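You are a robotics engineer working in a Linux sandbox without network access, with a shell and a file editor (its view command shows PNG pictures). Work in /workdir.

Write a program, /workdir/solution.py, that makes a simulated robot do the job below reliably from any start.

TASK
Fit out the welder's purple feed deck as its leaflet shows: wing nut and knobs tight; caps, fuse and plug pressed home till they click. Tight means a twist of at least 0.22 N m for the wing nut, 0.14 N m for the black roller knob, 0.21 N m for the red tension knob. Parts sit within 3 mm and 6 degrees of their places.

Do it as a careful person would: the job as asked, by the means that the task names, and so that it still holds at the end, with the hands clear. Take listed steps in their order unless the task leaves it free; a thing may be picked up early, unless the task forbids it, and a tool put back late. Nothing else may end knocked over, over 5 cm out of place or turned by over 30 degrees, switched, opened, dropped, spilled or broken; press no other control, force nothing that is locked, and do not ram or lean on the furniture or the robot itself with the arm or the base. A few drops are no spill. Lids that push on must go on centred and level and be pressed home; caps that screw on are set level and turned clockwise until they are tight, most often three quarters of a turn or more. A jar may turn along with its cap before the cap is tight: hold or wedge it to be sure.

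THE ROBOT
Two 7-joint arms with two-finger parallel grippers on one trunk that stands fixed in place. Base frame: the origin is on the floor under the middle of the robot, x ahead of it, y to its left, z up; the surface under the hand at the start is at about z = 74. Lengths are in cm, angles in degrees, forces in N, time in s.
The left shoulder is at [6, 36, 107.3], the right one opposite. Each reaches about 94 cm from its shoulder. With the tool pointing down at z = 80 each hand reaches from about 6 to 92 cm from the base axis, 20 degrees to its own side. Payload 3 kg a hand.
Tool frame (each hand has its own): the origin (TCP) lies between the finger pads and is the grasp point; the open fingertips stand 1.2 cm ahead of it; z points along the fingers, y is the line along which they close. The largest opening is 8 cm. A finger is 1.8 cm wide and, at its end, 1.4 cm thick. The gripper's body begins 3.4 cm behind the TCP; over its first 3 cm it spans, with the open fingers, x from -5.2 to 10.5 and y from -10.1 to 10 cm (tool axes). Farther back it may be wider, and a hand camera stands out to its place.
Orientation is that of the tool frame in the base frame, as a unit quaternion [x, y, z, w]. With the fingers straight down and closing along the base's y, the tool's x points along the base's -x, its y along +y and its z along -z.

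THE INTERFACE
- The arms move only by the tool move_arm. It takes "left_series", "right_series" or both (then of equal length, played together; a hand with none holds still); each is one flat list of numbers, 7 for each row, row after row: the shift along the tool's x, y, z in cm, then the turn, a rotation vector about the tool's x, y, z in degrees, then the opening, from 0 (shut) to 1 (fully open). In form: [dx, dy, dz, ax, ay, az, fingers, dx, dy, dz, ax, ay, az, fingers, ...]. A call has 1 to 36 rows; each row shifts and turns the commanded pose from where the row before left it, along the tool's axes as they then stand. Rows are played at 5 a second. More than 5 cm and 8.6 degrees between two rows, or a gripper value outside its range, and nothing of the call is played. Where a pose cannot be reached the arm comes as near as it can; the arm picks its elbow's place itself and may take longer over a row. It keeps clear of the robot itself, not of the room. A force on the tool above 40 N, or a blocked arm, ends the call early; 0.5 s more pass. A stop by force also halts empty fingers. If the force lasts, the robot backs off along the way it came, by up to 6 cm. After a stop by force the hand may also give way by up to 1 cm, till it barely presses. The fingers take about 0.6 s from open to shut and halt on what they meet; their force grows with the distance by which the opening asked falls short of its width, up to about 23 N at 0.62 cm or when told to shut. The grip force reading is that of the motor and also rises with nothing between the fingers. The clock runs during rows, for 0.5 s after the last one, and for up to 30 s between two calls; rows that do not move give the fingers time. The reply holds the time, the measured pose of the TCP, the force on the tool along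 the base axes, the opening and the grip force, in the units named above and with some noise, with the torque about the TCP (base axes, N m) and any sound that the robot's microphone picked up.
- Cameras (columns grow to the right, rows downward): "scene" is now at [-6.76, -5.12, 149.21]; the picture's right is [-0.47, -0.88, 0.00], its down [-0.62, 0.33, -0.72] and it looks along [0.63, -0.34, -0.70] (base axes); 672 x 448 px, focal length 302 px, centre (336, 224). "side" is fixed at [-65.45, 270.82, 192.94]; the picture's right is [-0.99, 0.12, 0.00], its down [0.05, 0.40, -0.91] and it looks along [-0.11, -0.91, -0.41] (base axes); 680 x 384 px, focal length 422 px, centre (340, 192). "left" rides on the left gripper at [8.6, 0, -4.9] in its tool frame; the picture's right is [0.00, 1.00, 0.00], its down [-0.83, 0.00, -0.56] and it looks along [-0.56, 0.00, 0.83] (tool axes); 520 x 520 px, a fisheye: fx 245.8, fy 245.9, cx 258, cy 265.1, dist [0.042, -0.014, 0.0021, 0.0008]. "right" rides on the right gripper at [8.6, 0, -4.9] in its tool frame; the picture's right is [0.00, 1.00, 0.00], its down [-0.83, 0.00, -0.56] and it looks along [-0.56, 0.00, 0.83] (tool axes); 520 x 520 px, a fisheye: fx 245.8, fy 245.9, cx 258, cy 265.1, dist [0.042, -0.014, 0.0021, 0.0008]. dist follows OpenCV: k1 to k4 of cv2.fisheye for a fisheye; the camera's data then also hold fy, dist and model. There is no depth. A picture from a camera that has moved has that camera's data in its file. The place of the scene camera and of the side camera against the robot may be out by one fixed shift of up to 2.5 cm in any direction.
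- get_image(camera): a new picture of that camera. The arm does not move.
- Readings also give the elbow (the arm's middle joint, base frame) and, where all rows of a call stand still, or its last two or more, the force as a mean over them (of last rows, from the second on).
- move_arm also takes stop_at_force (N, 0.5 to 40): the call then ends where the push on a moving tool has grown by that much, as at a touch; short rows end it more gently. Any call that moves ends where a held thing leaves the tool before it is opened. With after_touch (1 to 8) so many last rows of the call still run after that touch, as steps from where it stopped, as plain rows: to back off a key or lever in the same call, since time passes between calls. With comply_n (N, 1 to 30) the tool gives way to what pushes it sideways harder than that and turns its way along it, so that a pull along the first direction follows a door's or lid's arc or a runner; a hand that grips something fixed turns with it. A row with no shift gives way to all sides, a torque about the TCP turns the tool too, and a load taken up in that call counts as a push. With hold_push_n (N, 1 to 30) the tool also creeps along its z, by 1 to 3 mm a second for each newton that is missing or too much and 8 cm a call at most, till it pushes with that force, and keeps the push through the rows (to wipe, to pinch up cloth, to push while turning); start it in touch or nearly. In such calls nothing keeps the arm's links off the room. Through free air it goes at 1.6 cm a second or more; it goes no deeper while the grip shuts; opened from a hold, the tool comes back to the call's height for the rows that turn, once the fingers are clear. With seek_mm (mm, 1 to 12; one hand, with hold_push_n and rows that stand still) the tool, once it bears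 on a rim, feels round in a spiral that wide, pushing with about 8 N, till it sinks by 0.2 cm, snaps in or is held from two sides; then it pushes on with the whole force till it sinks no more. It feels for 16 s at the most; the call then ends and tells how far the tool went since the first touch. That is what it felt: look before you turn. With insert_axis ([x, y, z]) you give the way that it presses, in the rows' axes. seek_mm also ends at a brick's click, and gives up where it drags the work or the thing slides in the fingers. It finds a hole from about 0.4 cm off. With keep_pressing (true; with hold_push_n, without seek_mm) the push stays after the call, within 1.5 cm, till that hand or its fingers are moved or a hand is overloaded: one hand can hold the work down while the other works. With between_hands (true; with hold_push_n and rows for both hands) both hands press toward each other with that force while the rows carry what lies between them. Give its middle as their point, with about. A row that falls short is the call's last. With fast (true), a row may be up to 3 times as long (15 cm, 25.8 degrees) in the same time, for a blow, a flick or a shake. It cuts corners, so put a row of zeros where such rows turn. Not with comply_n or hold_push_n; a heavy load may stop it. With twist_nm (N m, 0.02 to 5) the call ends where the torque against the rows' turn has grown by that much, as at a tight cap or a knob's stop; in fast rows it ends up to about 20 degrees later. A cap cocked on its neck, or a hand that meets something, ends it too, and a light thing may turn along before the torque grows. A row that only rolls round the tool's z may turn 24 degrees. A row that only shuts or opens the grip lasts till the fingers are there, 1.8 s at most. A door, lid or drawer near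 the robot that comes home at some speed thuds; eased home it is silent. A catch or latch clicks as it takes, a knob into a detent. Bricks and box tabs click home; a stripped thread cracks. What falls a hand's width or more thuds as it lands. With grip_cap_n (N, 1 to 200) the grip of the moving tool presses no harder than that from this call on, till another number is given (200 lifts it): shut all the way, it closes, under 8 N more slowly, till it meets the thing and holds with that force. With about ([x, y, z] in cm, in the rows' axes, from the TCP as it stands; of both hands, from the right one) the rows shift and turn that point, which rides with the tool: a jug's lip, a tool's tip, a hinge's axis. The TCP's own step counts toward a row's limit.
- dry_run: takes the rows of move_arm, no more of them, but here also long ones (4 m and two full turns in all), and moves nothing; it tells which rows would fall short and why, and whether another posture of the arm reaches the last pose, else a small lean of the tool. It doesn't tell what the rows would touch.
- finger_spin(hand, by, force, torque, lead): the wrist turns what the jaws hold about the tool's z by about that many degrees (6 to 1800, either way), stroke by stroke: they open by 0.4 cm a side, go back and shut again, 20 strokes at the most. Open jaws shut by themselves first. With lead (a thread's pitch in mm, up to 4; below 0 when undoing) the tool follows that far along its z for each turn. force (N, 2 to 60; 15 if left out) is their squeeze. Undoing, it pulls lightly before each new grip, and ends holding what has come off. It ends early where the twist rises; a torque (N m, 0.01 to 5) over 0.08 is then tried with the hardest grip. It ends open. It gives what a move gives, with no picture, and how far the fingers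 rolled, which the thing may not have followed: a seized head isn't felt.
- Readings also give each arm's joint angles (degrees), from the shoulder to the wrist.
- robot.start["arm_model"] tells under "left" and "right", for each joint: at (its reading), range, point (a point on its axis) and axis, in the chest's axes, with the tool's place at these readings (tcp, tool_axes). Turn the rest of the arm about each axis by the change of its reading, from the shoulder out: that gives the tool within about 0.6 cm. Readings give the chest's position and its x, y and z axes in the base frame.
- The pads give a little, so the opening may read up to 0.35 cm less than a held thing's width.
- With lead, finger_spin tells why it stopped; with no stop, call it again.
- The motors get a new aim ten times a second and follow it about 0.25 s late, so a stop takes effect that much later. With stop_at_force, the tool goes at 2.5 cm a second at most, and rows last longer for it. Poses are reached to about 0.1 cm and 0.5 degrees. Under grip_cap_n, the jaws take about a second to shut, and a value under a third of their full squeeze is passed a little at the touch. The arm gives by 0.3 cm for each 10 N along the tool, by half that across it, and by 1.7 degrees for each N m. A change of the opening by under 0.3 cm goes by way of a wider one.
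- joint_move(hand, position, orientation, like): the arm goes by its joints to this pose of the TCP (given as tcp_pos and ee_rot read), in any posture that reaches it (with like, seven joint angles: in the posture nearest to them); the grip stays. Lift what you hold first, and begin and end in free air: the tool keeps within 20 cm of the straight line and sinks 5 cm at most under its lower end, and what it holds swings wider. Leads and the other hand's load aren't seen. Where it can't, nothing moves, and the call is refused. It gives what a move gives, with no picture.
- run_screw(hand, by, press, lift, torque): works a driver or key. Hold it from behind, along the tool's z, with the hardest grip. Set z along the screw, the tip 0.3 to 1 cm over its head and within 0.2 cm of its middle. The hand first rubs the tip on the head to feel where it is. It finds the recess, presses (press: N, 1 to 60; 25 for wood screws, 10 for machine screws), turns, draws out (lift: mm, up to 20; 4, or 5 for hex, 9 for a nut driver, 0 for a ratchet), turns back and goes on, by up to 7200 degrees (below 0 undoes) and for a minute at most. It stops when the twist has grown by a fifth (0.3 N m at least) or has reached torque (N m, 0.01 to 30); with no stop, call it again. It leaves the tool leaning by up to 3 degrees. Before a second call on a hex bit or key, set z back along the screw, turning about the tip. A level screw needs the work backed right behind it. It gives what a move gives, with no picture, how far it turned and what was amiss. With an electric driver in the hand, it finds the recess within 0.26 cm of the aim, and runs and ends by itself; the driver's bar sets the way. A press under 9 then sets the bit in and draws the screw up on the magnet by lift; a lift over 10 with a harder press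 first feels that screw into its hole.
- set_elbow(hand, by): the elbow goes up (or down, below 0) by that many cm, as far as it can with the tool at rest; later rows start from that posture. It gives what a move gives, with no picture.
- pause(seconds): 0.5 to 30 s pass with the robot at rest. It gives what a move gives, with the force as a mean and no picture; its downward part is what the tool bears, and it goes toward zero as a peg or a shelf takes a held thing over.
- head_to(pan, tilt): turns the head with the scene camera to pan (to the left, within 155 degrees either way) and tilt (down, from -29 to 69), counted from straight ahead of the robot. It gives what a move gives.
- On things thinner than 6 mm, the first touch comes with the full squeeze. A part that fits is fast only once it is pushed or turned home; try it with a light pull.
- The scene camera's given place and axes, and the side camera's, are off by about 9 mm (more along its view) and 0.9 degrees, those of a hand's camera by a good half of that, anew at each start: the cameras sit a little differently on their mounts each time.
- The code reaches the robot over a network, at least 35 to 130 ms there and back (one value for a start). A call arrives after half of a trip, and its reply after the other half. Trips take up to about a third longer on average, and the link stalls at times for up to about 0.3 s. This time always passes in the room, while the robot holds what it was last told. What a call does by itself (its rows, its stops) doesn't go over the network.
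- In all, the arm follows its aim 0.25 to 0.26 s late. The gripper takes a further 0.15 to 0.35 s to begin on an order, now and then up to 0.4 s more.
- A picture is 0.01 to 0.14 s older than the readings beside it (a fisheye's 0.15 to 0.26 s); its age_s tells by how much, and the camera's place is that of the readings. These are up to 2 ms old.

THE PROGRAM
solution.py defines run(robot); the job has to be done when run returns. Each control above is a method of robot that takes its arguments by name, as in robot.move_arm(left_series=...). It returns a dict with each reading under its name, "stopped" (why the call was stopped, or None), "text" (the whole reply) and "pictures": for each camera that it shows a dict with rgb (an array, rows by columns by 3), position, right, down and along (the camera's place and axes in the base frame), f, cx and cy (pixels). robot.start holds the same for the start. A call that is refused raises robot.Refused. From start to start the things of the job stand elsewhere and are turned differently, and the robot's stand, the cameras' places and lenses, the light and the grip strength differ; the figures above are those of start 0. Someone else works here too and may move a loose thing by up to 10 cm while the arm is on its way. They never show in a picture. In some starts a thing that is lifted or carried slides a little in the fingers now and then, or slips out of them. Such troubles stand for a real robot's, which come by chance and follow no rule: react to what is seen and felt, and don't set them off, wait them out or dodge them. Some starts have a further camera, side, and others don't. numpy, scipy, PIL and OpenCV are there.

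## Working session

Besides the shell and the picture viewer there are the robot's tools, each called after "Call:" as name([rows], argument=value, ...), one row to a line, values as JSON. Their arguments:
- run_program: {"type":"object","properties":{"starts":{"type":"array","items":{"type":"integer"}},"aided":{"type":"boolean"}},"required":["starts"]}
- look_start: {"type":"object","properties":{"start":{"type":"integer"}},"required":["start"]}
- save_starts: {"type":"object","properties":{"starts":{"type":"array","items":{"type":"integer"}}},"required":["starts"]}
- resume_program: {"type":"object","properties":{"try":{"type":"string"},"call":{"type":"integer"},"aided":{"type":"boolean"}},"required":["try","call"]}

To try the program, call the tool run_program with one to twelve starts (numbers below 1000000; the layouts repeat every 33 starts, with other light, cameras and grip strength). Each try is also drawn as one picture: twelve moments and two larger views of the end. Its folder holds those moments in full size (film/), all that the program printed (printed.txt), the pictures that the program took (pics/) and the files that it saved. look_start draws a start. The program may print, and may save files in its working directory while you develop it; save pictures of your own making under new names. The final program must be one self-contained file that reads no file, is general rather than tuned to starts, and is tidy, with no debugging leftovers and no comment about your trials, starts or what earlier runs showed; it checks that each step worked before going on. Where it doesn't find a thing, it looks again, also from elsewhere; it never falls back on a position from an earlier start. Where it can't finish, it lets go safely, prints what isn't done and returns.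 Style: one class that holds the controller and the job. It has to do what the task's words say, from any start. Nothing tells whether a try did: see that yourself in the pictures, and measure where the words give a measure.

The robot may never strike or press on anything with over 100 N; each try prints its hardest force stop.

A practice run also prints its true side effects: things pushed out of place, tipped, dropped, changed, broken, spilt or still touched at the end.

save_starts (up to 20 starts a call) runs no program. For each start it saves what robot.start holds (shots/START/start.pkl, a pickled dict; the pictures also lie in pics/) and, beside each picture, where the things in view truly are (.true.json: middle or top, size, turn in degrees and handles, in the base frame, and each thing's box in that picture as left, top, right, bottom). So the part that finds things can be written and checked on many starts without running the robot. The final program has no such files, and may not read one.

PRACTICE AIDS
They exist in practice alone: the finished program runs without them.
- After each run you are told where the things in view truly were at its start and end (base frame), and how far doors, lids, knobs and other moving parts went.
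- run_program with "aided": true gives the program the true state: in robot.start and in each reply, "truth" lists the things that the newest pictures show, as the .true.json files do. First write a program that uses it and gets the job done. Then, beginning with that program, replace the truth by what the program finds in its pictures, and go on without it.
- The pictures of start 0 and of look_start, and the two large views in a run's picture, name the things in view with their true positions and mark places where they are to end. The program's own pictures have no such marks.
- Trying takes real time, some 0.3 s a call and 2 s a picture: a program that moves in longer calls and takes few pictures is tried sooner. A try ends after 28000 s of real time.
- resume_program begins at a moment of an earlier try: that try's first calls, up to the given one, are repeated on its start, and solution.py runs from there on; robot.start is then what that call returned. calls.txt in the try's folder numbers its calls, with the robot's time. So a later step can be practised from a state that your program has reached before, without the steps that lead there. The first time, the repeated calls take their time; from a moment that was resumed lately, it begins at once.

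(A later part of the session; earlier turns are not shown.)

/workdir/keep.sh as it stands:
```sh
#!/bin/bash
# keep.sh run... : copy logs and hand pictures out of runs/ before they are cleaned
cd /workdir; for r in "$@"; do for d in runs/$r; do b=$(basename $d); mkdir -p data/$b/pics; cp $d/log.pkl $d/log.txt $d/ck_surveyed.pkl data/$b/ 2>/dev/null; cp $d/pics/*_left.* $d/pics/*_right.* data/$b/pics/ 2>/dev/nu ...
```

Call:
run_program(starts=[18,13,29,31,26,0,1,5,14,15], aided=true)

```text
start 18: the program ran to its end; ended at 1471 s after 907 calls; force stops 1, the hardest at 40 N; side effects: none; picture: runs/034_start18/film.png
truly, at the start (base frame, cm): brake washer middle [53.2, -1.5, 75.5], turned -90.0 degrees; blue wire spool middle [59.3, -5.5, 79.5], turned -90.0 degrees; spool washer middle [52.8, -7.4, 75.5], turned -87.0 degrees; spool collar middle [73.3, -17.8, 74.7], turned -56.0 degrees; drive roller middle [43.7, -42.7, 74.6], turned 137.0 degrees; inlet guide middle [92.5, -55.2, 75.6], turned 11.0 degrees; outlet guide middle [55.2, -55.0, 75.6], turned 78.0 degrees; pressure arm middle [74.2, -34.9, 75.3], turned 85.0 degrees; idler bearing middle [60.8, -61.7, 74.4], turned -122.0 degrees; wing nut middle [70.6, -11.4, 75.2], turned -85.0 degrees; black roller knob middle [38.7, -52.3, 74.9], turned -15.0 degrees; yellow bearing cap middle [62.1, -56.6, 74.6], turned 141.0 degrees; green pivot cap middle [65.3, -49.1, 74.6], turned 175.0 degrees; red tension knob middle [69.5, -64.6, 75.3], turned 67.0 degrees; orange fuse middle [59.5, -50.8, 75.3], turned -153.0 degrees; polarity plug middle [40.9, -57.9, 75.8], turned 18.0 degrees
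truly, at the end (base frame, cm): blue wire spool middle [60.2, -22.7, 82.4], turned 1.0 degrees; spool washer middle [60.2, -22.7, 84.8], turned -12.0 degrees; spool collar middle [60.2, -22.8, 85.7], turned -27.0 degrees; drive roller middle [58.5, -38.4, 80.6], turned -180.0 degrees; inlet guide middle [59.9, -34.6, 79.6], turned -90.0 degrees; outlet guide middle [60.0, -42.4, 79.6], turned 90.0 degrees; pressure arm middle [61.9, -38.5, 80.5], turned -90.0 degrees; wing nut middle [60.2, -22.8, 87.6], turned 159.0 degrees; black roller knob middle [58.5, -38.5, 82.1], turned 81.0 degrees; green pivot cap middle [62.5, -33.5, 80.9], turned -124.0 degrees; red tension knob middle [62.4, -43.5, 81.5], turned -100.0 degrees; orange fuse middle [53.3, -34.8, 79.3], turned -90.0 degrees; polarity plug middle [53.2, -41.3, 80.0], turned 90.0 degrees; stop pin middle [52.7, 21.0, 76.9], turned -90.0 degrees; stop pin middle [57.9, 21.0, 76.9], turned -90.0 degrees; feed deck middle [59.7, -31.0, 80.6], turned -90.0 degrees
Trying again: the inlet guide slipped out of the fingers.
All parts are fitted.

start 13: the program ran to its end; ended at 1351 s after 862 calls; force stops 0; side effects: none; picture: runs/034_start13/film.png
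truly, at the start (base frame, cm): brake washer middle [53.2, 13.5, 75.5], turned -90.0 degrees; blue wire spool middle [59.3, 9.5, 79.5], turned -90.0 degrees; spool washer middle [53.1, 5.9, 75.5], turned -94.0 degrees; spool collar middle [67.2, 4.9, 74.7], turned -48.0 degrees; drive roller middle [47.3, -34.9, 74.6], turned 157.0 degrees; inlet guide middle [47.1, -16.5, 75.6], turned -42.0 degrees; outlet guide middle [72.8, -35.9, 75.6], turned -117.0 degrees; pressure arm middle [64.8, -46.5, 75.3], turned 108.0 degrees; idler bearing middle [50.9, -51.7, 74.4], turned 101.0 degrees; wing nut middle [73.7, 4.7, 75.2], turned -27.0 degrees; black roller knob middle [41.7, -21.7, 74.9], turned 96.0 degrees; yellow bearing cap middle [54.2, -39.2, 74.6], turned 65.0 degrees; green pivot cap middle [70.9, -41.7, 74.6], turned 169.0 degrees; red tension knob middle [73.3, -46.9, 75.3], turned -126.0 degrees; orange fuse middle [74.9, -42.0, 75.3], turned -129.0 degrees; polarity plug middle [37.1, -37.7, 75.8], turned -56.0 degrees
truly, at the end (base frame, cm): blue wire spool middle [60.2, -7.7, 82.4], turned 3.0 degrees; spool washer middle [60.2, -7.8, 84.8], turned -139.0 degrees; spool collar middle [60.2, -7.8, 85.7], turned -32.0 degrees; drive roller middle [58.5, -23.5, 80.6], turned 180.0 degrees; inlet guide middle [60.0, -19.6, 79.6], turned 90.0 degrees; outlet guide middle [60.0, -27.4, 79.6], turned -90.0 degrees; pressure arm middle [61.9, -23.5, 80.5], turned -90.0 degrees; idler bearing middle [61.2, -23.4, 80.6], turned 177.0 degrees; wing nut middle [60.2, -7.8, 87.6], turned 162.0 degrees; black roller knob middle [58.5, -23.5, 82.1], turned -159.0 degrees; yellow bearing cap middle [61.2, -23.4, 81.7], turned 50.0 degrees; green pivot cap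 middle [62.5, -18.5, 80.9], turned 154.0 degrees; red tension knob middle [62.5, -28.5, 81.5], turned 42.0 degrees; orange fuse middle [53.3, -19.8, 79.3], turned -90.0 degrees; polarity plug middle [53.3, -26.3, 80.0], turned 90.0 degrees; stop pin middle [52.7, 36.0, 76.9], turned -90.0 degrees
Trying again: the right hand finds no way to the place of the collar.
Trying again: the right arm was stopped on its way (stopped in row 15 (right hand): the arm was blocked (forearm on something outside); the commanded pose is now the measured one).
All parts are fitted.

start 29: the program ran to its end; ended at 1419 s after 728 calls; force stops 0; side effects: none; picture: runs/034_start29/film.png
truly, at the start (base frame, cm): brake washer middle [63.2, 13.5, 75.5], turned -90.0 degrees; blue wire spool middle [69.3, 9.5, 79.5], turned -90.0 degrees; spool washer middle [63.2, 6.0, 75.5], turned -90.0 degrees; spool collar middle [50.6, -1.9, 74.7], turned 57.0 degrees; drive roller middle [82.8, -24.7, 74.6], turned 38.0 degrees; inlet guide middle [77.9, -37.9, 75.6], turned -60.0 degrees; outlet guide middle [80.4, -43.9, 75.6], turned 77.0 degrees; pressure arm middle [49.0, -37.5, 75.3], turned 85.0 degrees; idler bearing middle [83.3, -7.5, 74.4], turned -179.0 degrees; wing nut middle [82.8, 0.3, 75.2], turned 41.0 degrees; black roller knob middle [76.6, -51.9, 74.9], turned 41.0 degrees; yellow bearing cap middle [83.2, -18.0, 74.6], turned 170.0 degrees; green pivot cap middle [68.5, -45.0, 74.6], turned 174.0 degrees; red tension knob middle [58.2, -36.1, 75.3], turned -31.0 degrees; orange fuse middle [71.1, -49.6, 75.3], turned -74.0 degrees; polarity plug middle [74.9, -42.9, 75.8], turned -40.0 degrees
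truly, at the end (base frame, cm): blue wire spool middle [70.2, -7.8, 82.4], turned 3.0 degrees; spool washer middle [70.2, -7.8, 84.8], turned -15.0 degrees; spool collar middle [70.2, -7.8, 85.7], turned 71.0 degrees; drive roller middle [68.5, -23.5, 80.6], turned 90.0 degrees; inlet guide middle [70.0, -19.5, 79.6], turned 90.0 degrees; outlet guide middle [70.0, -27.4, 79.6], turned 90.0 degrees; pressure arm middle [72.0, -23.5, 80.5], turned -90.0 degrees; idler bearing middle [82.6, -4.2, 74.4], turned 176.0 degrees; wing nut middle [70.2, -7.8, 87.6], turned -17.0 degrees; black roller knob middle [68.5, -23.5, 82.1], turned -123.0 degrees; yellow bearing cap middle [83.2, -18.0, 74.6], turned 170.0 degrees; green pivot cap middle [68.5, -45.0, 74.6], turned 174.0 degrees; red tension knob middle [58.2, -36.1, 75.3], turned -31.0 degrees; orange fuse middle [71.1, -49.6, 75.3], turned -74.0 degrees; polarity plug middle [74.9, -42.9, 75.8], turned -40.0 degrees; stop pin middle [62.7, 36.0, 76.9], turned -90.0 degrees
Trying again: the fingers did not close on the idler bearing.
Trying again: the fingers did not close on the idler bearing.
Trying again: the fingers did not close on the idler bearing.
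Trying again: the fingers did not close on the idler bearing.
Trying again: the fingers did not close on the idler bearing.
Trying again: the fingers did not close on the idler bearing.
Trying again: the fingers did not close on the idler bearing.
Trying again: the fingers did not close on the idler bearing.
Giving up: the troubles do not end.
Not done: idler bearing, green cap, yellow cap, red knob, fuse, plug.

start 31: the program ran to its end; ended at 1065 s after 578 calls; force stops 0; side effects: none; picture: runs/034_start31/film.png
truly, at the start (base frame, cm): brake washer middle [58.2, 8.5, 75.5], turned -90.0 degrees; blue wire spool middle [64.3, 4.5, 79.5], turned -90.0 degrees; spool washer middle [58.2, 1.0, 75.5], turned -90.0 degrees; spool collar middle [50.9, -22.4, 74.7], turned 66.0 degrees; drive roller middle [72.0, -40.9, 74.6], turned -157.0 degrees; inlet guide middle [42.6, -25.1, 75.6], turned -161.0 degrees; outlet guide middle [81.0, -48.3, 75.6], turned 176.0 degrees; pressure arm middle [58.8, -46.7, 75.3], turned 145.0 degrees; idler bearing middle [48.9, -58.3, 74.4], turned 12.0 degrees; wing nut middle [44.6, -14.7, 75.2], turned -91.0 degrees; black roller knob middle [78.1, -40.9, 74.9], turned 124.0 degrees; yellow bearing cap middle [50.7, -17.9, 74.6], turned -88.0 degrees; green pivot cap middle [77.6, -52.8, 74.6], turned 173.0 degrees; red tension knob middle [48.4, -49.9, 75.3], turned 121.0 degrees; orange fuse middle [66.5, -56.1, 75.3], turned -40.0 degrees; polarity plug middle [43.2, -42.4, 75.8], turned -39.0 degrees
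truly, at the end (base frame, cm): blue wire spool middle [65.2, -12.7, 82.4], turned 3.0 degrees; spool washer middle [65.2, -12.8, 84.8], turned -15.0 degrees; spool collar middle [65.1, -12.8, 85.7], turned 82.0 degrees; drive roller middle [63.5, -28.4, 80.6], turned 180.0 degrees; inlet guide middle [65.0, -24.6, 79.6], turned -90.0 degrees; outlet guide middle [65.0, -32.4, 79.6], turned -90.0 degrees; pressure arm middle [67.0, -28.5, 80.5], turned -90.0 degrees; idler bearing middle [48.9, -58.3, 74.4], turned 12.0 degrees; wing nut middle [65.2, -12.8, 87.6], turned -18.0 degrees; black roller knob middle [63.5, -28.5, 82.1], turned -125.0 degrees; yellow bearing cap middle [50.7, -17.9, 74.6], turned -88.0 degrees; green pivot cap middle [77.6, -52.8, 74.6], turned 173.0 degrees; red tension knob middle [48.4, -49.9, 75.3], turned 121.0 degrees; orange fuse middle [66.5, -56.1, 75.3], turned -40.0 degrees; polarity plug middle [43.2, -42.4, 75.8], turned -39.0 degrees; stop pin middle [57.7, 31.0, 76.9], turned -90.0 degrees
Trying again: no hand gets round the idler bearing.
Trying again: no hand gets round the idler bearing.
Trying again: no hand gets round the idler bearing.
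Trying again: no hand gets round the idler bearing.
Trying again: no hand gets round the idler bearing.
Trying again: no hand gets round the idler bearing.
Trying again: no hand gets round the idler bearing.
Trying again: no hand gets round the idler bearing.
Giving up: the troubles do not end.
Not done: idler bearing, green cap, yellow cap, red knob, fuse, plug.

start 26: the program ran to its end; ended at 1286 s after 764 calls; force stops 0; side effects: none; picture: runs/034_start26/film.png
truly, at the start (base frame, cm): brake washer middle [52.8, 8.2, 75.5], turned -87.0 degrees; blue wire spool middle [59.3, 4.5, 79.5], turned -90.0 degrees; spool washer middle [53.2, 1.0, 75.5], turned -90.0 degrees; spool collar middle [75.0, 2.2, 74.7], turned -65.0 degrees; drive roller middle [38.5, -20.2, 74.6], turned -9.0 degrees; inlet guide middle [61.2, -55.0, 75.6], turned 65.0 degrees; outlet guide middle [72.1, -38.0, 75.6], turned -6.0 degrees; pressure arm middle [56.6, -43.3, 75.3], turned -51.0 degrees; idler bearing middle [46.7, -22.8, 74.4], turned -137.0 degrees; wing nut middle [74.5, -16.9, 75.2], turned -175.0 degrees; black roller knob middle [88.7, -45.9, 74.9], turned -170.0 degrees; yellow bearing cap middle [93.7, -44.1, 74.6], turned 163.0 degrees; green pivot cap middle [77.1, -45.8, 74.6], turned -85.0 degrees; red tension knob middle [36.2, -32.3, 75.3], turned -69.0 degrees; orange fuse middle [68.5, -51.1, 75.3], turned 49.0 degrees; polarity plug middle [45.3, -35.1, 75.8], turned -88.0 degrees
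truly, at the end (base frame, cm): blue wire spool middle [60.2, -12.7, 82.4], turned 2.0 degrees; spool washer middle [60.2, -12.8, 84.8], turned -135.0 degrees; spool collar middle [60.2, -12.8, 85.7], turned -50.0 degrees; drive roller middle [58.5, -28.5, 80.6], turned 1.0 degrees; inlet guide middle [60.0, -24.6, 79.6], turned -90.0 degrees; outlet guide middle [60.0, -32.4, 79.6], turned 90.0 degrees; pressure arm middle [61.9, -28.5, 80.5], turned -90.0 degrees; idler bearing middle [61.3, -28.5, 80.6], turned -137.0 degrees; wing nut middle [60.2, -12.8, 87.6], turned -18.0 degrees; black roller knob middle [58.5, -28.5, 82.1], turned -122.0 degrees; green pivot cap middle [62.5, -23.5, 81.0], turned -99.0 degrees; red tension knob middle [36.2, -32.3, 75.3], turned -69.0 degrees; orange fuse middle [68.5, -51.1, 75.3], turned 49.0 degrees; polarity plug middle [45.3, -35.1, 75.8], turned -88.0 degrees; stop pin middle [52.7, 31.0, 76.9], turned -90.0 degrees; stop pin middle [52.7, 25.8, 76.9], turned -90.0 degrees
Trying again: the drive roller slipped out of the fingers.
Trying again: the fingers did not close on the yellow cap.
Trying again: the fingers did not close on the yellow cap.
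Trying again: no hand gets round the yellow cap.
Trying again: no hand gets round the yellow cap.
Trying again: no hand gets round the yellow cap.
Trying again: no hand gets round the yellow cap.
Trying again: no hand gets round the yellow cap.
Trying again: no hand gets round the yellow cap.
Giving up: the troubles do not end.
Not done: yellow cap, red knob, fuse, plug.

start 0: the program ran to its end; ended at 1371 s after 904 calls; force stops 0; side effects: none; picture: runs/034_start0/film.png
truly, at the start (base frame, cm): brake washer middle [58.2, -1.5, 75.5], turned -90.0 degrees; blue wire spool middle [64.3, -5.5, 79.5], turned -90.0 degrees; spool washer middle [58.2, -9.0, 75.5], turned -90.0 degrees; spool collar middle [77.0, -16.7, 74.7], turned -9.0 degrees; drive roller middle [41.4, -62.4, 74.6], turned 101.0 degrees; inlet guide middle [48.0, -25.6, 75.6], turned 41.0 degrees; outlet guide middle [48.2, -55.0, 75.6], turned -150.0 degrees; pressure arm middle [68.2, -55.5, 75.3], turned -91.0 degrees; idler bearing middle [77.5, -47.8, 74.4], turned -38.0 degrees; wing nut middle [70.9, -8.1, 75.2], turned 57.0 degrees; black roller knob middle [50.9, -49.0, 74.9], turned -81.0 degrees; yellow bearing cap middle [63.1, -49.9, 74.6], turned -176.0 degrees; green pivot cap middle [74.6, -54.5, 74.6], turned -170.0 degrees; red tension knob middle [52.9, -62.6, 75.3], turned -44.0 degrees; orange fuse middle [77.8, -65.2, 75.3], turned -35.0 degrees; polarity plug middle [91.5, -54.1, 75.8], turned 25.0 degrees
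truly, at the end (base frame, cm): blue wire spool middle [65.2, -22.8, 82.4], turned 0.0 degrees; spool washer middle [65.2, -22.8, 84.8], turned -136.0 degrees; spool collar middle [65.2, -22.8, 85.7], turned 22.0 degrees; drive roller middle [63.4, -38.5, 80.6], turned 180.0 degrees; inlet guide middle [65.0, -34.6, 79.6], turned 90.0 degrees; outlet guide middle [65.0, -42.4, 79.6], turned -90.0 degrees; pressure arm middle [66.9, -38.5, 80.5], turned -90.0 degrees; wing nut middle [65.2, -22.8, 87.6], turned 162.0 degrees; black roller knob middle [63.5, -38.5, 82.1], turned 33.0 degrees; green pivot cap middle [67.5, -33.5, 80.9], turned 175.0 degrees; red tension knob middle [67.5, -43.5, 81.5], turned 130.0 degrees; orange fuse middle [58.3, -34.8, 79.3], turned 90.0 degrees; polarity plug middle [58.3, -41.3, 80.0], turned 90.0 degrees; stop pin middle [57.7, 21.0, 76.9], turned -90.0 degrees
All parts are fitted.

start 1: the program ran to its end; ended at 1364 s after 859 calls; force stops 0; side effects: none; picture: runs/034_start1/film.png
truly, at the start (base frame, cm): brake washer middle [58.2, 13.5, 75.5], turned -90.0 degrees; blue wire spool middle [64.3, 9.5, 79.5], turned -90.0 degrees; spool washer middle [58.2, 6.0, 75.5], turned -90.0 degrees; spool collar middle [50.6, -5.9, 74.7], turned -174.0 degrees; drive roller middle [47.5, -43.2, 74.6], turned -128.0 degrees; inlet guide middle [79.1, -35.4, 75.6], turned -81.0 degrees; outlet guide middle [61.8, -40.6, 75.6], turned -32.0 degrees; pressure arm middle [71.4, -39.7, 75.3], turned -90.0 degrees; idler bearing middle [64.3, -46.7, 74.4], turned -35.0 degrees; wing nut middle [42.8, 5.9, 75.2], turned 95.0 degrees; black roller knob middle [91.5, -38.5, 74.9], turned -127.0 degrees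; yellow bearing cap middle [78.0, -28.3, 74.6], turned 47.0 degrees; green pivot cap middle [47.2, -24.1, 74.6], turned -40.0 degrees; red tension knob middle [54.3, -44.0, 75.3], turned 14.0 degrees; orange fuse middle [65.6, -51.3, 75.3], turned 4.0 degrees; polarity plug middle [77.2, -48.4, 75.8], turned 117.0 degrees
truly, at the end (base frame, cm): blue wire spool middle [65.2, -7.8, 82.4], turned 2.0 degrees; spool washer middle [65.2, -7.8, 84.8], turned -135.0 degrees; spool collar middle [65.2, -7.8, 85.7], turned -147.0 degrees; drive roller middle [63.4, -23.5, 80.6], turned -90.0 degrees; inlet guide middle [65.0, -19.6, 79.6], turned 90.0 degrees; outlet guide middle [65.0, -27.4, 79.6], turned 90.0 degrees; pressure arm middle [66.9, -23.5, 80.5], turned -90.0 degrees; idler bearing middle [66.3, -23.5, 80.6], turned 25.0 degrees; wing nut middle [65.2, -7.8, 87.6], turned -20.0 degrees; black roller knob middle [63.5, -23.5, 82.1], turned -53.0 degrees; green pivot cap middle [67.5, -18.5, 81.0], turned -55.0 degrees; red tension knob middle [67.4, -28.5, 81.5], turned 125.0 degrees; orange fuse middle [58.3, -19.8, 79.3], turned 90.0 degrees; polarity plug middle [58.3, -26.3, 80.0], turned -90.0 degrees; stop pin middle [57.7, 36.0, 76.9], turned -90.0 degrees; stop pin middle [57.7, 30.8, 76.9], turned -90.0 degrees
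All parts are fitted.

start 5: the program ran to its end; ended at 1508 s after 950 calls; force stops 0; side effects: none; picture: runs/034_start5/film.png
truly, at the start (base frame, cm): brake washer middle [53.2, 8.5, 75.5], turned -90.0 degrees; blue wire spool middle [59.3, 4.5, 79.5], turned -90.0 degrees; spool washer middle [52.6, 0.6, 75.5], turned -88.0 degrees; spool collar middle [68.3, -1.7, 74.7], turned -123.0 degrees; drive roller middle [43.4, -16.1, 74.6], turned -126.0 degrees; inlet guide middle [32.6, -33.5, 75.6], turned -88.0 degrees; outlet guide middle [68.9, -55.3, 75.6], turned -64.0 degrees; pressure arm middle [65.3, -42.2, 75.3], turned -19.0 degrees; idler bearing middle [76.5, -47.3, 74.4], turned -135.0 degrees; wing nut middle [39.9, 8.6, 75.2], turned -148.0 degrees; black roller knob middle [38.9, -49.5, 74.9], turned 118.0 degrees; yellow bearing cap middle [45.2, -34.5, 74.6], turned -142.0 degrees; green pivot cap middle [40.0, -42.6, 74.6], turned 32.0 degrees; red tension knob middle [73.9, -34.1, 75.3], turned -177.0 degrees; orange fuse middle [87.0, -40.2, 75.3], turned 99.0 degrees; polarity plug middle [50.7, -48.2, 75.8], turned 58.0 degrees
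truly, at the end (base frame, cm): blue wire spool middle [60.2, -12.8, 82.4], turned 2.0 degrees; spool washer middle [60.2, -12.8, 84.8], turned -151.0 degrees; spool collar middle [60.2, -12.8, 85.7], turned -109.0 degrees; drive roller middle [58.5, -28.5, 80.6], turned -90.0 degrees; inlet guide middle [60.0, -24.6, 79.6], turned 90.0 degrees; outlet guide middle [60.0, -32.4, 79.6], turned 90.0 degrees; pressure arm middle [62.0, -28.5, 80.5], turned -90.0 degrees; wing nut middle [60.2, -12.8, 87.6], turned -1.0 degrees; black roller knob middle [58.5, -28.5, 82.1], turned -124.0 degrees; green pivot cap middle [62.5, -23.5, 80.9], turned 46.0 degrees; red tension knob middle [62.5, -33.5, 81.5], turned -70.0 degrees; orange fuse middle [53.3, -24.8, 79.3], turned 90.0 degrees; polarity plug middle [53.3, -31.4, 80.0], turned 90.0 degrees; stop pin middle [52.7, 31.0, 76.9], turned -90.0 degrees; stop pin middle [52.7, 25.8, 76.9], turned -90.0 degrees; stop pin middle [57.9, 31.0, 76.9], turned -90.0 degrees
Trying again: the black knob is not where it was.
Trying again: the left hand finds no way to the inlet guide.
Trying again: the fuse has to be taken in another way.
All parts are fitted.

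start 14: the program ran to its end; ended at 1435 s after 867 calls; force stops 0; side effects: none; picture: runs/034_start14/film.png
truly, at the start (base frame, cm): brake washer middle [53.2, 8.5, 75.5], turned -90.0 degrees; blue wire spool middle [59.3, 4.5, 79.5], turned -90.0 degrees; spool washer middle [52.8, 0.7, 75.5], turned -91.0 degrees; spool collar middle [75.1, 3.0, 74.7], turned -179.0 degrees; drive roller middle [73.8, -49.4, 74.6], turned 128.0 degrees; inlet guide middle [73.3, -55.3, 75.6], turned -126.0 degrees; outlet guide middle [61.7, -54.0, 75.6], turned -26.0 degrees; pressure arm middle [71.1, -41.1, 75.3], turned 177.0 degrees; idler bearing middle [79.7, -50.0, 74.4], turned 166.0 degrees; wing nut middle [72.3, 11.8, 75.2], turned -138.0 degrees; black roller knob middle [46.9, -21.1, 74.9], turned 170.0 degrees; yellow bearing cap middle [70.8, -23.0, 74.6], turned 78.0 degrees; green pivot cap middle [35.4, -32.4, 74.6], turned -140.0 degrees; red tension knob middle [51.9, -42.8, 75.3], turned -70.0 degrees; orange fuse middle [60.5, -49.6, 75.3], turned -55.0 degrees; polarity plug middle [59.7, -44.3, 75.8], turned 21.0 degrees
truly, at the end (base frame, cm): blue wire spool middle [60.2, -12.8, 82.4], turned 3.0 degrees; spool washer middle [60.2, -12.8, 84.8], turned -137.0 degrees; spool collar middle [60.2, -12.8, 85.7], turned -165.0 degrees; drive roller middle [58.4, -28.5, 80.6], turned -180.0 degrees; inlet guide middle [60.0, -24.6, 79.6], turned -90.0 degrees; outlet guide middle [60.0, -32.4, 79.6], turned -90.0 degrees; pressure arm middle [62.0, -28.5, 80.5], turned -90.0 degrees; wing nut middle [60.2, -12.8, 87.6], turned 163.0 degrees; black roller knob middle [58.5, -28.5, 82.1], turned -87.0 degrees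; green pivot cap middle [62.5, -23.5, 80.9], turned -142.0 degrees; red tension knob middle [62.5, -33.5, 81.5], turned 32.0 degrees; orange fuse middle [53.3, -24.8, 79.3], turned 90.0 degrees; polarity plug middle [53.3, -31.4, 80.0], turned 90.0 degrees; stop pin middle [52.7, 31.0, 76.9], turned -90.0 degrees; stop pin middle [52.7, 25.8, 76.9], turned -90.0 degrees; stop pin middle [57.9, 31.0, 76.9], turned -90.0 degrees
All parts are fitted.

start 15: the program ran to its end; ended at 1253 s after 841 calls; force stops 0; side effects: none; picture: runs/034_start15/film.png
truly, at the start (base frame, cm): brake washer middle [53.2, 8.5, 75.5], turned -90.0 degrees; blue wire spool middle [59.3, 4.5, 79.5], turned -90.0 degrees; spool washer middle [53.5, 1.0, 75.5], turned -95.0 degrees; spool collar middle [37.5, -11.2, 74.7], turned 57.0 degrees; drive roller middle [47.5, -15.6, 74.6], turned -57.0 degrees; inlet guide middle [43.0, -27.2, 75.6], turned 138.0 degrees; outlet guide middle [60.0, -54.7, 75.6], turned -152.0 degrees; pressure arm middle [55.2, -44.9, 75.3], turned -92.0 degrees; idler bearing middle [77.6, -33.7, 74.4], turned -67.0 degrees; wing nut middle [74.8, 0.2, 75.2], turned 6.0 degrees; black roller knob middle [67.1, -42.8, 74.9], turned -45.0 degrees; yellow bearing cap middle [73.4, -31.2, 74.6], turned 151.0 degrees; green pivot cap middle [68.4, -51.0, 74.6], turned 70.0 degrees; red tension knob middle [63.7, -49.2, 75.3], turned -81.0 degrees; orange fuse middle [80.8, -42.6, 75.3], turned -83.0 degrees; polarity plug middle [73.1, -46.1, 75.8], turned -128.0 degrees
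truly, at the end (base frame, cm): blue wire spool middle [60.2, -12.7, 82.4], turned 2.0 degrees; spool washer middle [60.2, -12.8, 84.8], turned -141.0 degrees; spool collar middle [60.2, -12.8, 85.7], turned 71.0 degrees; drive roller middle [58.5, -28.5, 80.6], turned -91.0 degrees; inlet guide middle [60.0, -24.6, 79.6], turned -90.0 degrees; outlet guide middle [60.0, -32.4, 79.6], turned -90.0 degrees; pressure arm middle [62.0, -28.5, 80.5], turned -90.0 degrees; wing nut middle [60.2, -12.8, 87.6], turned 163.0 degrees; black roller knob middle [58.5, -28.5, 82.1], turned 60.0 degrees; green pivot cap middle [62.5, -23.5, 80.9], turned 114.0 degrees; red tension knob middle [62.5, -33.5, 81.5], turned -3.0 degrees; orange fuse middle [53.3, -24.8, 79.3], turned 90.0 degrees; polarity plug middle [53.3, -31.4, 80.0], turned -90.0 degrees; stop pin middle [52.7, 31.0, 76.9], turned -90.0 degrees; stop pin middle [52.7, 25.8, 76.9], turned -90.0 degrees; stop pin middle [57.9, 31.0, 76.9], turned -90.0 degrees
All parts are fitted.
```

```bash
cd /workdir; ./keep.sh '034*' >/dev/null; cat lg.sh lg2.sh; grep -n "idler" runs/034_start29/log.txt | head -40 | cut -c1-250
```

```text
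#!/bin/bash
# lg.sh run from to [exclude]
cd /workdir; awk -v a=$2 -v b=$3 '{n=substr($1,2)+0} n>=a && n<=b' runs/$1/log.txt | grep -vE "picture|CHECKPOINT${4:+|$4}" | sed 's/array//g; s/stopped in row \([0-9]*\) ([a-z]* hand): \(.\{24\}\).*/STOP\1 \2/; s/  */ /g; s/\[ /[/g; s/ \]/]/g; s/ None *$//' | cut -c1-${W:-170}
#!/bin/bash
# lg2.sh run pattern : compact grep of a log
cd /workdir; grep -E "$2" runs/$1/log.txt | sed 's/array//g; s/np.float64//g; s/stopped in row \([0-9]*\) ([a-z]* hand): \(.\{24\}\).*/STOP\1 \2/; s/  */ /g; s/\[ /[/g; s/ \]/]/g; s/ None *$//; s/[()]//g; s/ F \[.*T \[[^]]*\]//' | cut -c1-${W:-170}
54:[75] 131.0 FOUND idler bearing 0.93 (array([-0.  , -0.05,  0.  ]), 0)
275:[559] 941.9 TAKE idler bearing right lean 0 yaw 165.01 opening 3.52 turns True
277:[565] 971.0 refit idler bearing [13.54  8.55 -0.  ] moved 0.04 yaw 0.01 share 0.81 miss (array([ 0.04, -0.07,  0.  ]), 0)
279:[569] 979.8 TROUBLE the fingers did not close on the idler bearing
280:[571] 982.6 CHECKPOINT lost idler bearing571
283:[583] 1005.0 SEARCH idler bearing [13.54  8.55  1.  ] 19 0.96 (0, (array([-0.04,  0.03,  0.  ]), 0)) (array([13.88,  9.78, -0.  ]), -180.0, 0)
284:[583] 1005.0 TAKE idler bearing right lean 15 yaw 28.02 opening 3.52 turns True
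286:[587] 1031.3 refit idler bearing [13.96  9.74 -0.  ] moved 0.04 yaw 0.01 share 0.82 miss (array([-0.08,  0.03,  0.  ]), 0)
288:[592] 1040.7 TROUBLE the fingers did not close on the idler bearing
289:[595] 1045.2 CHECKPOINT lost idler bearing595
292:[607] 1069.1 SEARCH idler bearing [13.96  9.75  1.  ] 19 0.96 (0, (array([-0.04,  0.  ,  0.  ]), 0)) (array([13.28, 10.88, -0.  ]), 179.0, 0)
293:[607] 1069.1 TAKE idler bearing right lean -15 yaw -151.98 opening 3.52 turns True
295:[612] 1101.0 refit idler bearing [13.33 10.86 -0.  ] moved 0.02 yaw 0.01 share 0.84 miss (array([-0.05,  0.02,  0.  ]), 0)
297:[622] 1114.8 TROUBLE the fingers did not close on the idler bearing
298:[623] 1116.2 CHECKPOINT lost idler bearing623
301:[630] 1128.7 SEARCH idler bearing [13.33 10.86  1.  ] 19 0.94 (0, (array([ 0.03, -0.05,  0.  ]), 0)) (array([13.08, 11.38, -0.  ]), 179.0, 0)
302:[630] 1128.7 TAKE idler bearing right lean -15 yaw -152.93 opening 3.75 turns True
304:[636] 1163.1 refit idler bearing [13.06 11.41 -0.  ] moved 0.02 yaw 0.01 share 0.78 miss (array([ 0.02, -0.03,  0.  ]), 0)
306:[640] 1171.6 TROUBLE the fingers did not close on the idler bearing
307:[641] 1173.0 CHECKPOINT lost idler bearing641
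310:[648] 1185.5 SEARCH idler bearing [13.06 11.41  1.  ] 19 0.97 (0, (array([-0.06, -0.04,  0.  ]), 0)) (array([12.98, 11.48, -0.  ]), 178.0, 0)
311:[648] 1185.5 TAKE idler bearing right lean -15 yaw -152.93 opening 3.75 turns True
313:[654] 1215.9 refit idler bearing [13.02 11.47 -0.  ] moved 0.05 yaw 0.01 share 0.79 miss (array([-0.04,  0.  ,  0.  ]), 0)
315:[660] 1225.8 TROUBLE the fingers did not close on the idler bearing
316:[661] 1227.3 CHECKPOINT lost idler bearing661
319:[668] 1239.9 SEARCH idler bearing [13.02 11.47  1.  ] 19 0.98 (0, (array([-0.07, -0.03,  0.  ]), 0)) (array([12.98, 11.48, -0.  ]), 178.0, 0)
320:[668] 1239.9 TAKE idler bearing right lean -15 yaw -152.93 opening 3.75 turns True
322:[674] 1275.8 refit idler bearing [13.01 11.5  -0.  ] moved 0.04 yaw 0.01 share 0.75 miss (array([-0.03, -0.02,  0.  ]), 0)
324:[681] 1286.9 TROUBLE the fingers did not close on the idler bearing
325:[682] 1288.3 CHECKPOINT lost idler bearing682
328:[689] 1301.1 SEARCH idler bearing [13.01 11.5   1.  ] 19 0.97 (0, (array([ 0.  , -0.03,  0.  ]), 0)) (array([12.98, 11.58, -0.  ]), 178.0, 0)
329:[689] 1301.1 TAKE idler bearing right lean -15 yaw -152.93 opening 3.75 turns True
331:[695] 1335.6 refit idler bearing [12.95 11.6  -0.  ] moved 0.03 yaw 0.01 share 0.79 miss (array([ 0.03, -0.02,  0.  ]), 0)
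333:[702] 1346.8 TROUBLE the fingers did not close on the idler bearing
334:[703] 1348.3 CHECKPOINT lost idler bearing703
337:[710] 1360.9 SEARCH idler bearing [12.95 11.6   1.  ] 19 0.96 (0, (array([-0.02, -0.  ,  0.  ]), 0)) (array([12.88, 11.78, -0.  ]), 176.0, 0)
338:[710] 1360.9 TAKE idler bearing left lean -15 yaw -147.06 opening 3.75 turns True
340:[717] 1398.2 refit idler bearing [12.87 11.79 -0.  ] moved 0.03 yaw 0.01 share 0.88 miss (array([ 0.01, -0.01,  0.  ]), 0)
342:[723] 1408.4 TROUBLE the fingers did not close on the idler bearing
```

```bash
cd /workdir; grep -h -c "DRIFT" runs/034*/log.txt | tr '\n' ' '; echo; grep "DRIFT\|ASTRAY\|LEAP\|REFUSED" runs/034*/log.txt | cut -c10-230 | head -60
```

```text
2 0 1 0 0 0 1 0 0 0 
start0/log.txt:[820] 1234.0 DRIFT 14 0 [ -7.9 -50.8   5.2 154.1   3.9  76.5  -5.5] [-15.87   4.18  53.92 151.28 -32.06  19.88  67.4 ]
start0/log.txt:[840] 1260.9 DRIFT 10 0 [ 138.8   58.4 -138.7  160.9   33.9   70.2  -18.1] [ 62.34 -72.51 -50.42 158.67 -51.28  87.73  56.18]
start1/log.txt:[369] 595.7 LEAP [ -4.7  73.    2.8  50.9  25.6  33.5 -53.2] [array([ 74.43,  18.28, -26.28, 133.95, -57.05,  17.7 , 103.9 ]), array([106.39,  28.31, -54.76, 138.32, -17.52,   8.18,  75.54]), array([131.88,
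start1/log.txt:[381] 621.7 LEAP [123.3  64.6 -59.4 127.7  80.2  21.7   8.9] [array([121.18,  15.03, -78.05, 146.26,  -3.44,  14.11,  46.35]), array([ 42.51,  -3.79, -13.18, 147.84, -19.2 ,  23.53,  41.03]), array([-60.02,
start1/log.txt:[792] 1264.7 LEAP [ 20.2  39.8 -31.5 116.2   0.   24.6  80. ] [array([ 86.33,  30.83, -83.3 , 132.73,  29.41,  32.6 ,  26.55]), array([107.13,  58.52, -92.75, 133.68,  74.17,  52.52, -27.51])] [ 57.78 -19.7
start13/log.txt:[213] 349.8 REFUSED [ -4.5 -29.   57.4 154.3   1.   37.8  79.5] [array([-29.31, -84.28,  79.76, 147.8 ,  64.97,  70.45,  34.55])] it found no way there; nothing moved
start13/log.txt:[213] 349.8 ASTRAY left [ -4.5 -29.   57.4 154.3   1.   37.8  79.5]
start13/log.txt:[669] 1034.0 DRIFT 18 15 [ 77.1 -13.9 -68.2 137.2 -17.9  49.4 -17.2] [ 72.02 -11.77 -63.49 137.41 -14.04  48.77  46.38]
start13/log.txt:[689] 1066.1 REFUSED [ 11.6 -20.5  39.8 153.3 -16.9  39.4  92.9] [array([-29.03, -84.46,  79.69, 148.02,  65.  ,  70.6 ,  34.57])] it found no way there; nothing moved
start13/log.txt:[689] 1066.1 ASTRAY left [ 11.6 -20.5  39.8 153.3 -16.9  39.4  92.9]
start26/log.txt:[408] 665.2 DRIFT 12 0 [-19.4 -52.4  14.  154.5  11.5  77.  -13.3] [ -4.54 -41.2   40.52 163.92  30.24  46.34   9.29]
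start31/log.txt:[572] 1032.3 LEAP [ 70.7  28.5 -82.4 149.8 -21.9  20.9 101.2] [array([ 62.22,  -9.11, -63.02, 142.81, -33.44,  46.38, 105.16]), array([  5.9 ,  -4.35,  -6.74, 143.65, -23.76,  42.96,  98.22]), array([-83.0
start5/log.txt:[840] 1343.4 LEAP [ 12.6  61.1 -17.5  76.4  64.4  16.5 -57.7] [array([131.47,  64.66, -72.91, 117.43,  33.95,  56.03,  87.01])] [37.35  9.5  87.48]
start5/log.txt:[849] 1361.3 LEAP [126.8  66.7 -64.7 116.1  35.   50.1  90.7] [array([109.27,  16.8 , -57.97, 136.6 , -21.41,  36.37, 100.65]), array([ 46.28,  -1.5 , -10.37, 145.14, -31.84,  33.17,  79.15]), array([-60.11
```

```bash
cd /workdir; W=230 ./lg.sh 034_start29 555 592; W=200 ./lg2.sh 034_start29 "leaflet|holder|cradle" | head; ls runs/034_start29 | tr '\n' ' '; cat t45.py
```

```text
[555] 937.4 down True height -0.04 of 1.80 | at [1.61 -7.48 7.59] yaw -179.77 F [-0.9 0. -0.1] T [-0.05 0. 0.02] w 0.72 35.50 STOP21 the force on the tool ch
[559] 941.9 DONE pressure arm -0.01 0.91 (([0.03, -0.02, -0.03]), 0)
[559] 941.9 TAKE idler bearing right lean 0 yaw 165.01 opening 3.52 turns True
[565] 971.0 refit idler bearing [13.54 8.55 -0.] moved 0.04 yaw 0.01 share 0.81 miss (([0.04, -0.07, 0.]), 0)
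[568] 978.0 shut [0.02 -0. -0.03] | at [13.48 8.41 2.02] yaw 164.93 F [-0.03 0.19 0.15] T [0.01 0.01 0.02] w 0.03 26.60
[569] 979.8 TROUBLE the fingers did not close on the idler bearing
[583] 1005.0 SEARCH idler bearing [13.54 8.55 1.] 19 0.96 (0, (([-0.04, 0.03, 0.]), 0)) (([13.88, 9.78, -0.]), -180.0, 0)
[583] 1005.0 TAKE idler bearing right lean 15 yaw 28.02 opening 3.52 turns True
[587] 1031.3 refit idler bearing [13.96 9.74 -0.] moved 0.04 yaw 0.01 share 0.82 miss (([-0.08, 0.03, 0.]), 0)
[591] 1039.1 shut [-0.01 -0. -0.06] | at [14.05 9.61 2.21] yaw 28.27 F [-0.27 -0.06 -0.06] T [0.02 -0.02 -0.02] w 0.00 28.30
[592] 1040.7 TROUBLE the fingers did not close on the idler bearing
[4] 2.3 leaflet [19.97 -4.16] -8.45 0.90 edge 18.60
[4] 2.3 leaflet [24.57 72.81] 1.55 0.59 edge 18.60
[75] 131.0 leaflet [24.17 73.02] 0.30 0.81 edge 18.40
[75] 131.0 leaflet [19.82 -3.94] -7.42 0.76 edge 18.40
[75] 131.0 cradle [-3.32 25.72 -0.] 0.05 0.74
[75] 131.0 holder 0.92 [-7.51 -31.01 -0.]
calls.txt ck_black_knob.pkl ck_brake_washer.pkl ck_collar.pkl ck_drive_roller.pkl ck_inlet_guide.pkl ck_lost_black_knob380.pkl ck_lost_idler_bearing571.pkl ck_lost_idler_bearing595.pkl ck_lost_idler_bearing623.pkl ck_lost_idler_bearing641.pkl ck_lost_idler_bearing661.pkl ck_lost_idler_bearing682.pkl ck_lost_idler_bearing703.pkl ck_lost_wing_nut229.pkl ck_outlet_guide.pkl ck_pressure_arm.pkl ck_spool.pkl ck_spool_washer.pkl ck_surveyed.pkl ck_wing_nut.pkl film film.png log.pkl log.txt pics printed.txt replies.txt solution.py from lib import *
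V,L=run_log(sys.argv[1]); a,b=map(float,sys.argv[2:4]); ims=[]
for v in V:
    if a<=v['time']<=b:
        print(v['time'],v['hand'],{k:(np.array(t['centre'])-v['things']['deck'][:3,3],t['yaw'],t['tilt']) for k,t in v['truth'].items() if any(w in k for w in sys.argv[4:])})
        ims.append(label(v['rgb'][::-1,::-1].copy(),v['time']))
save('v/a.png',tile(ims[:6],3))
```

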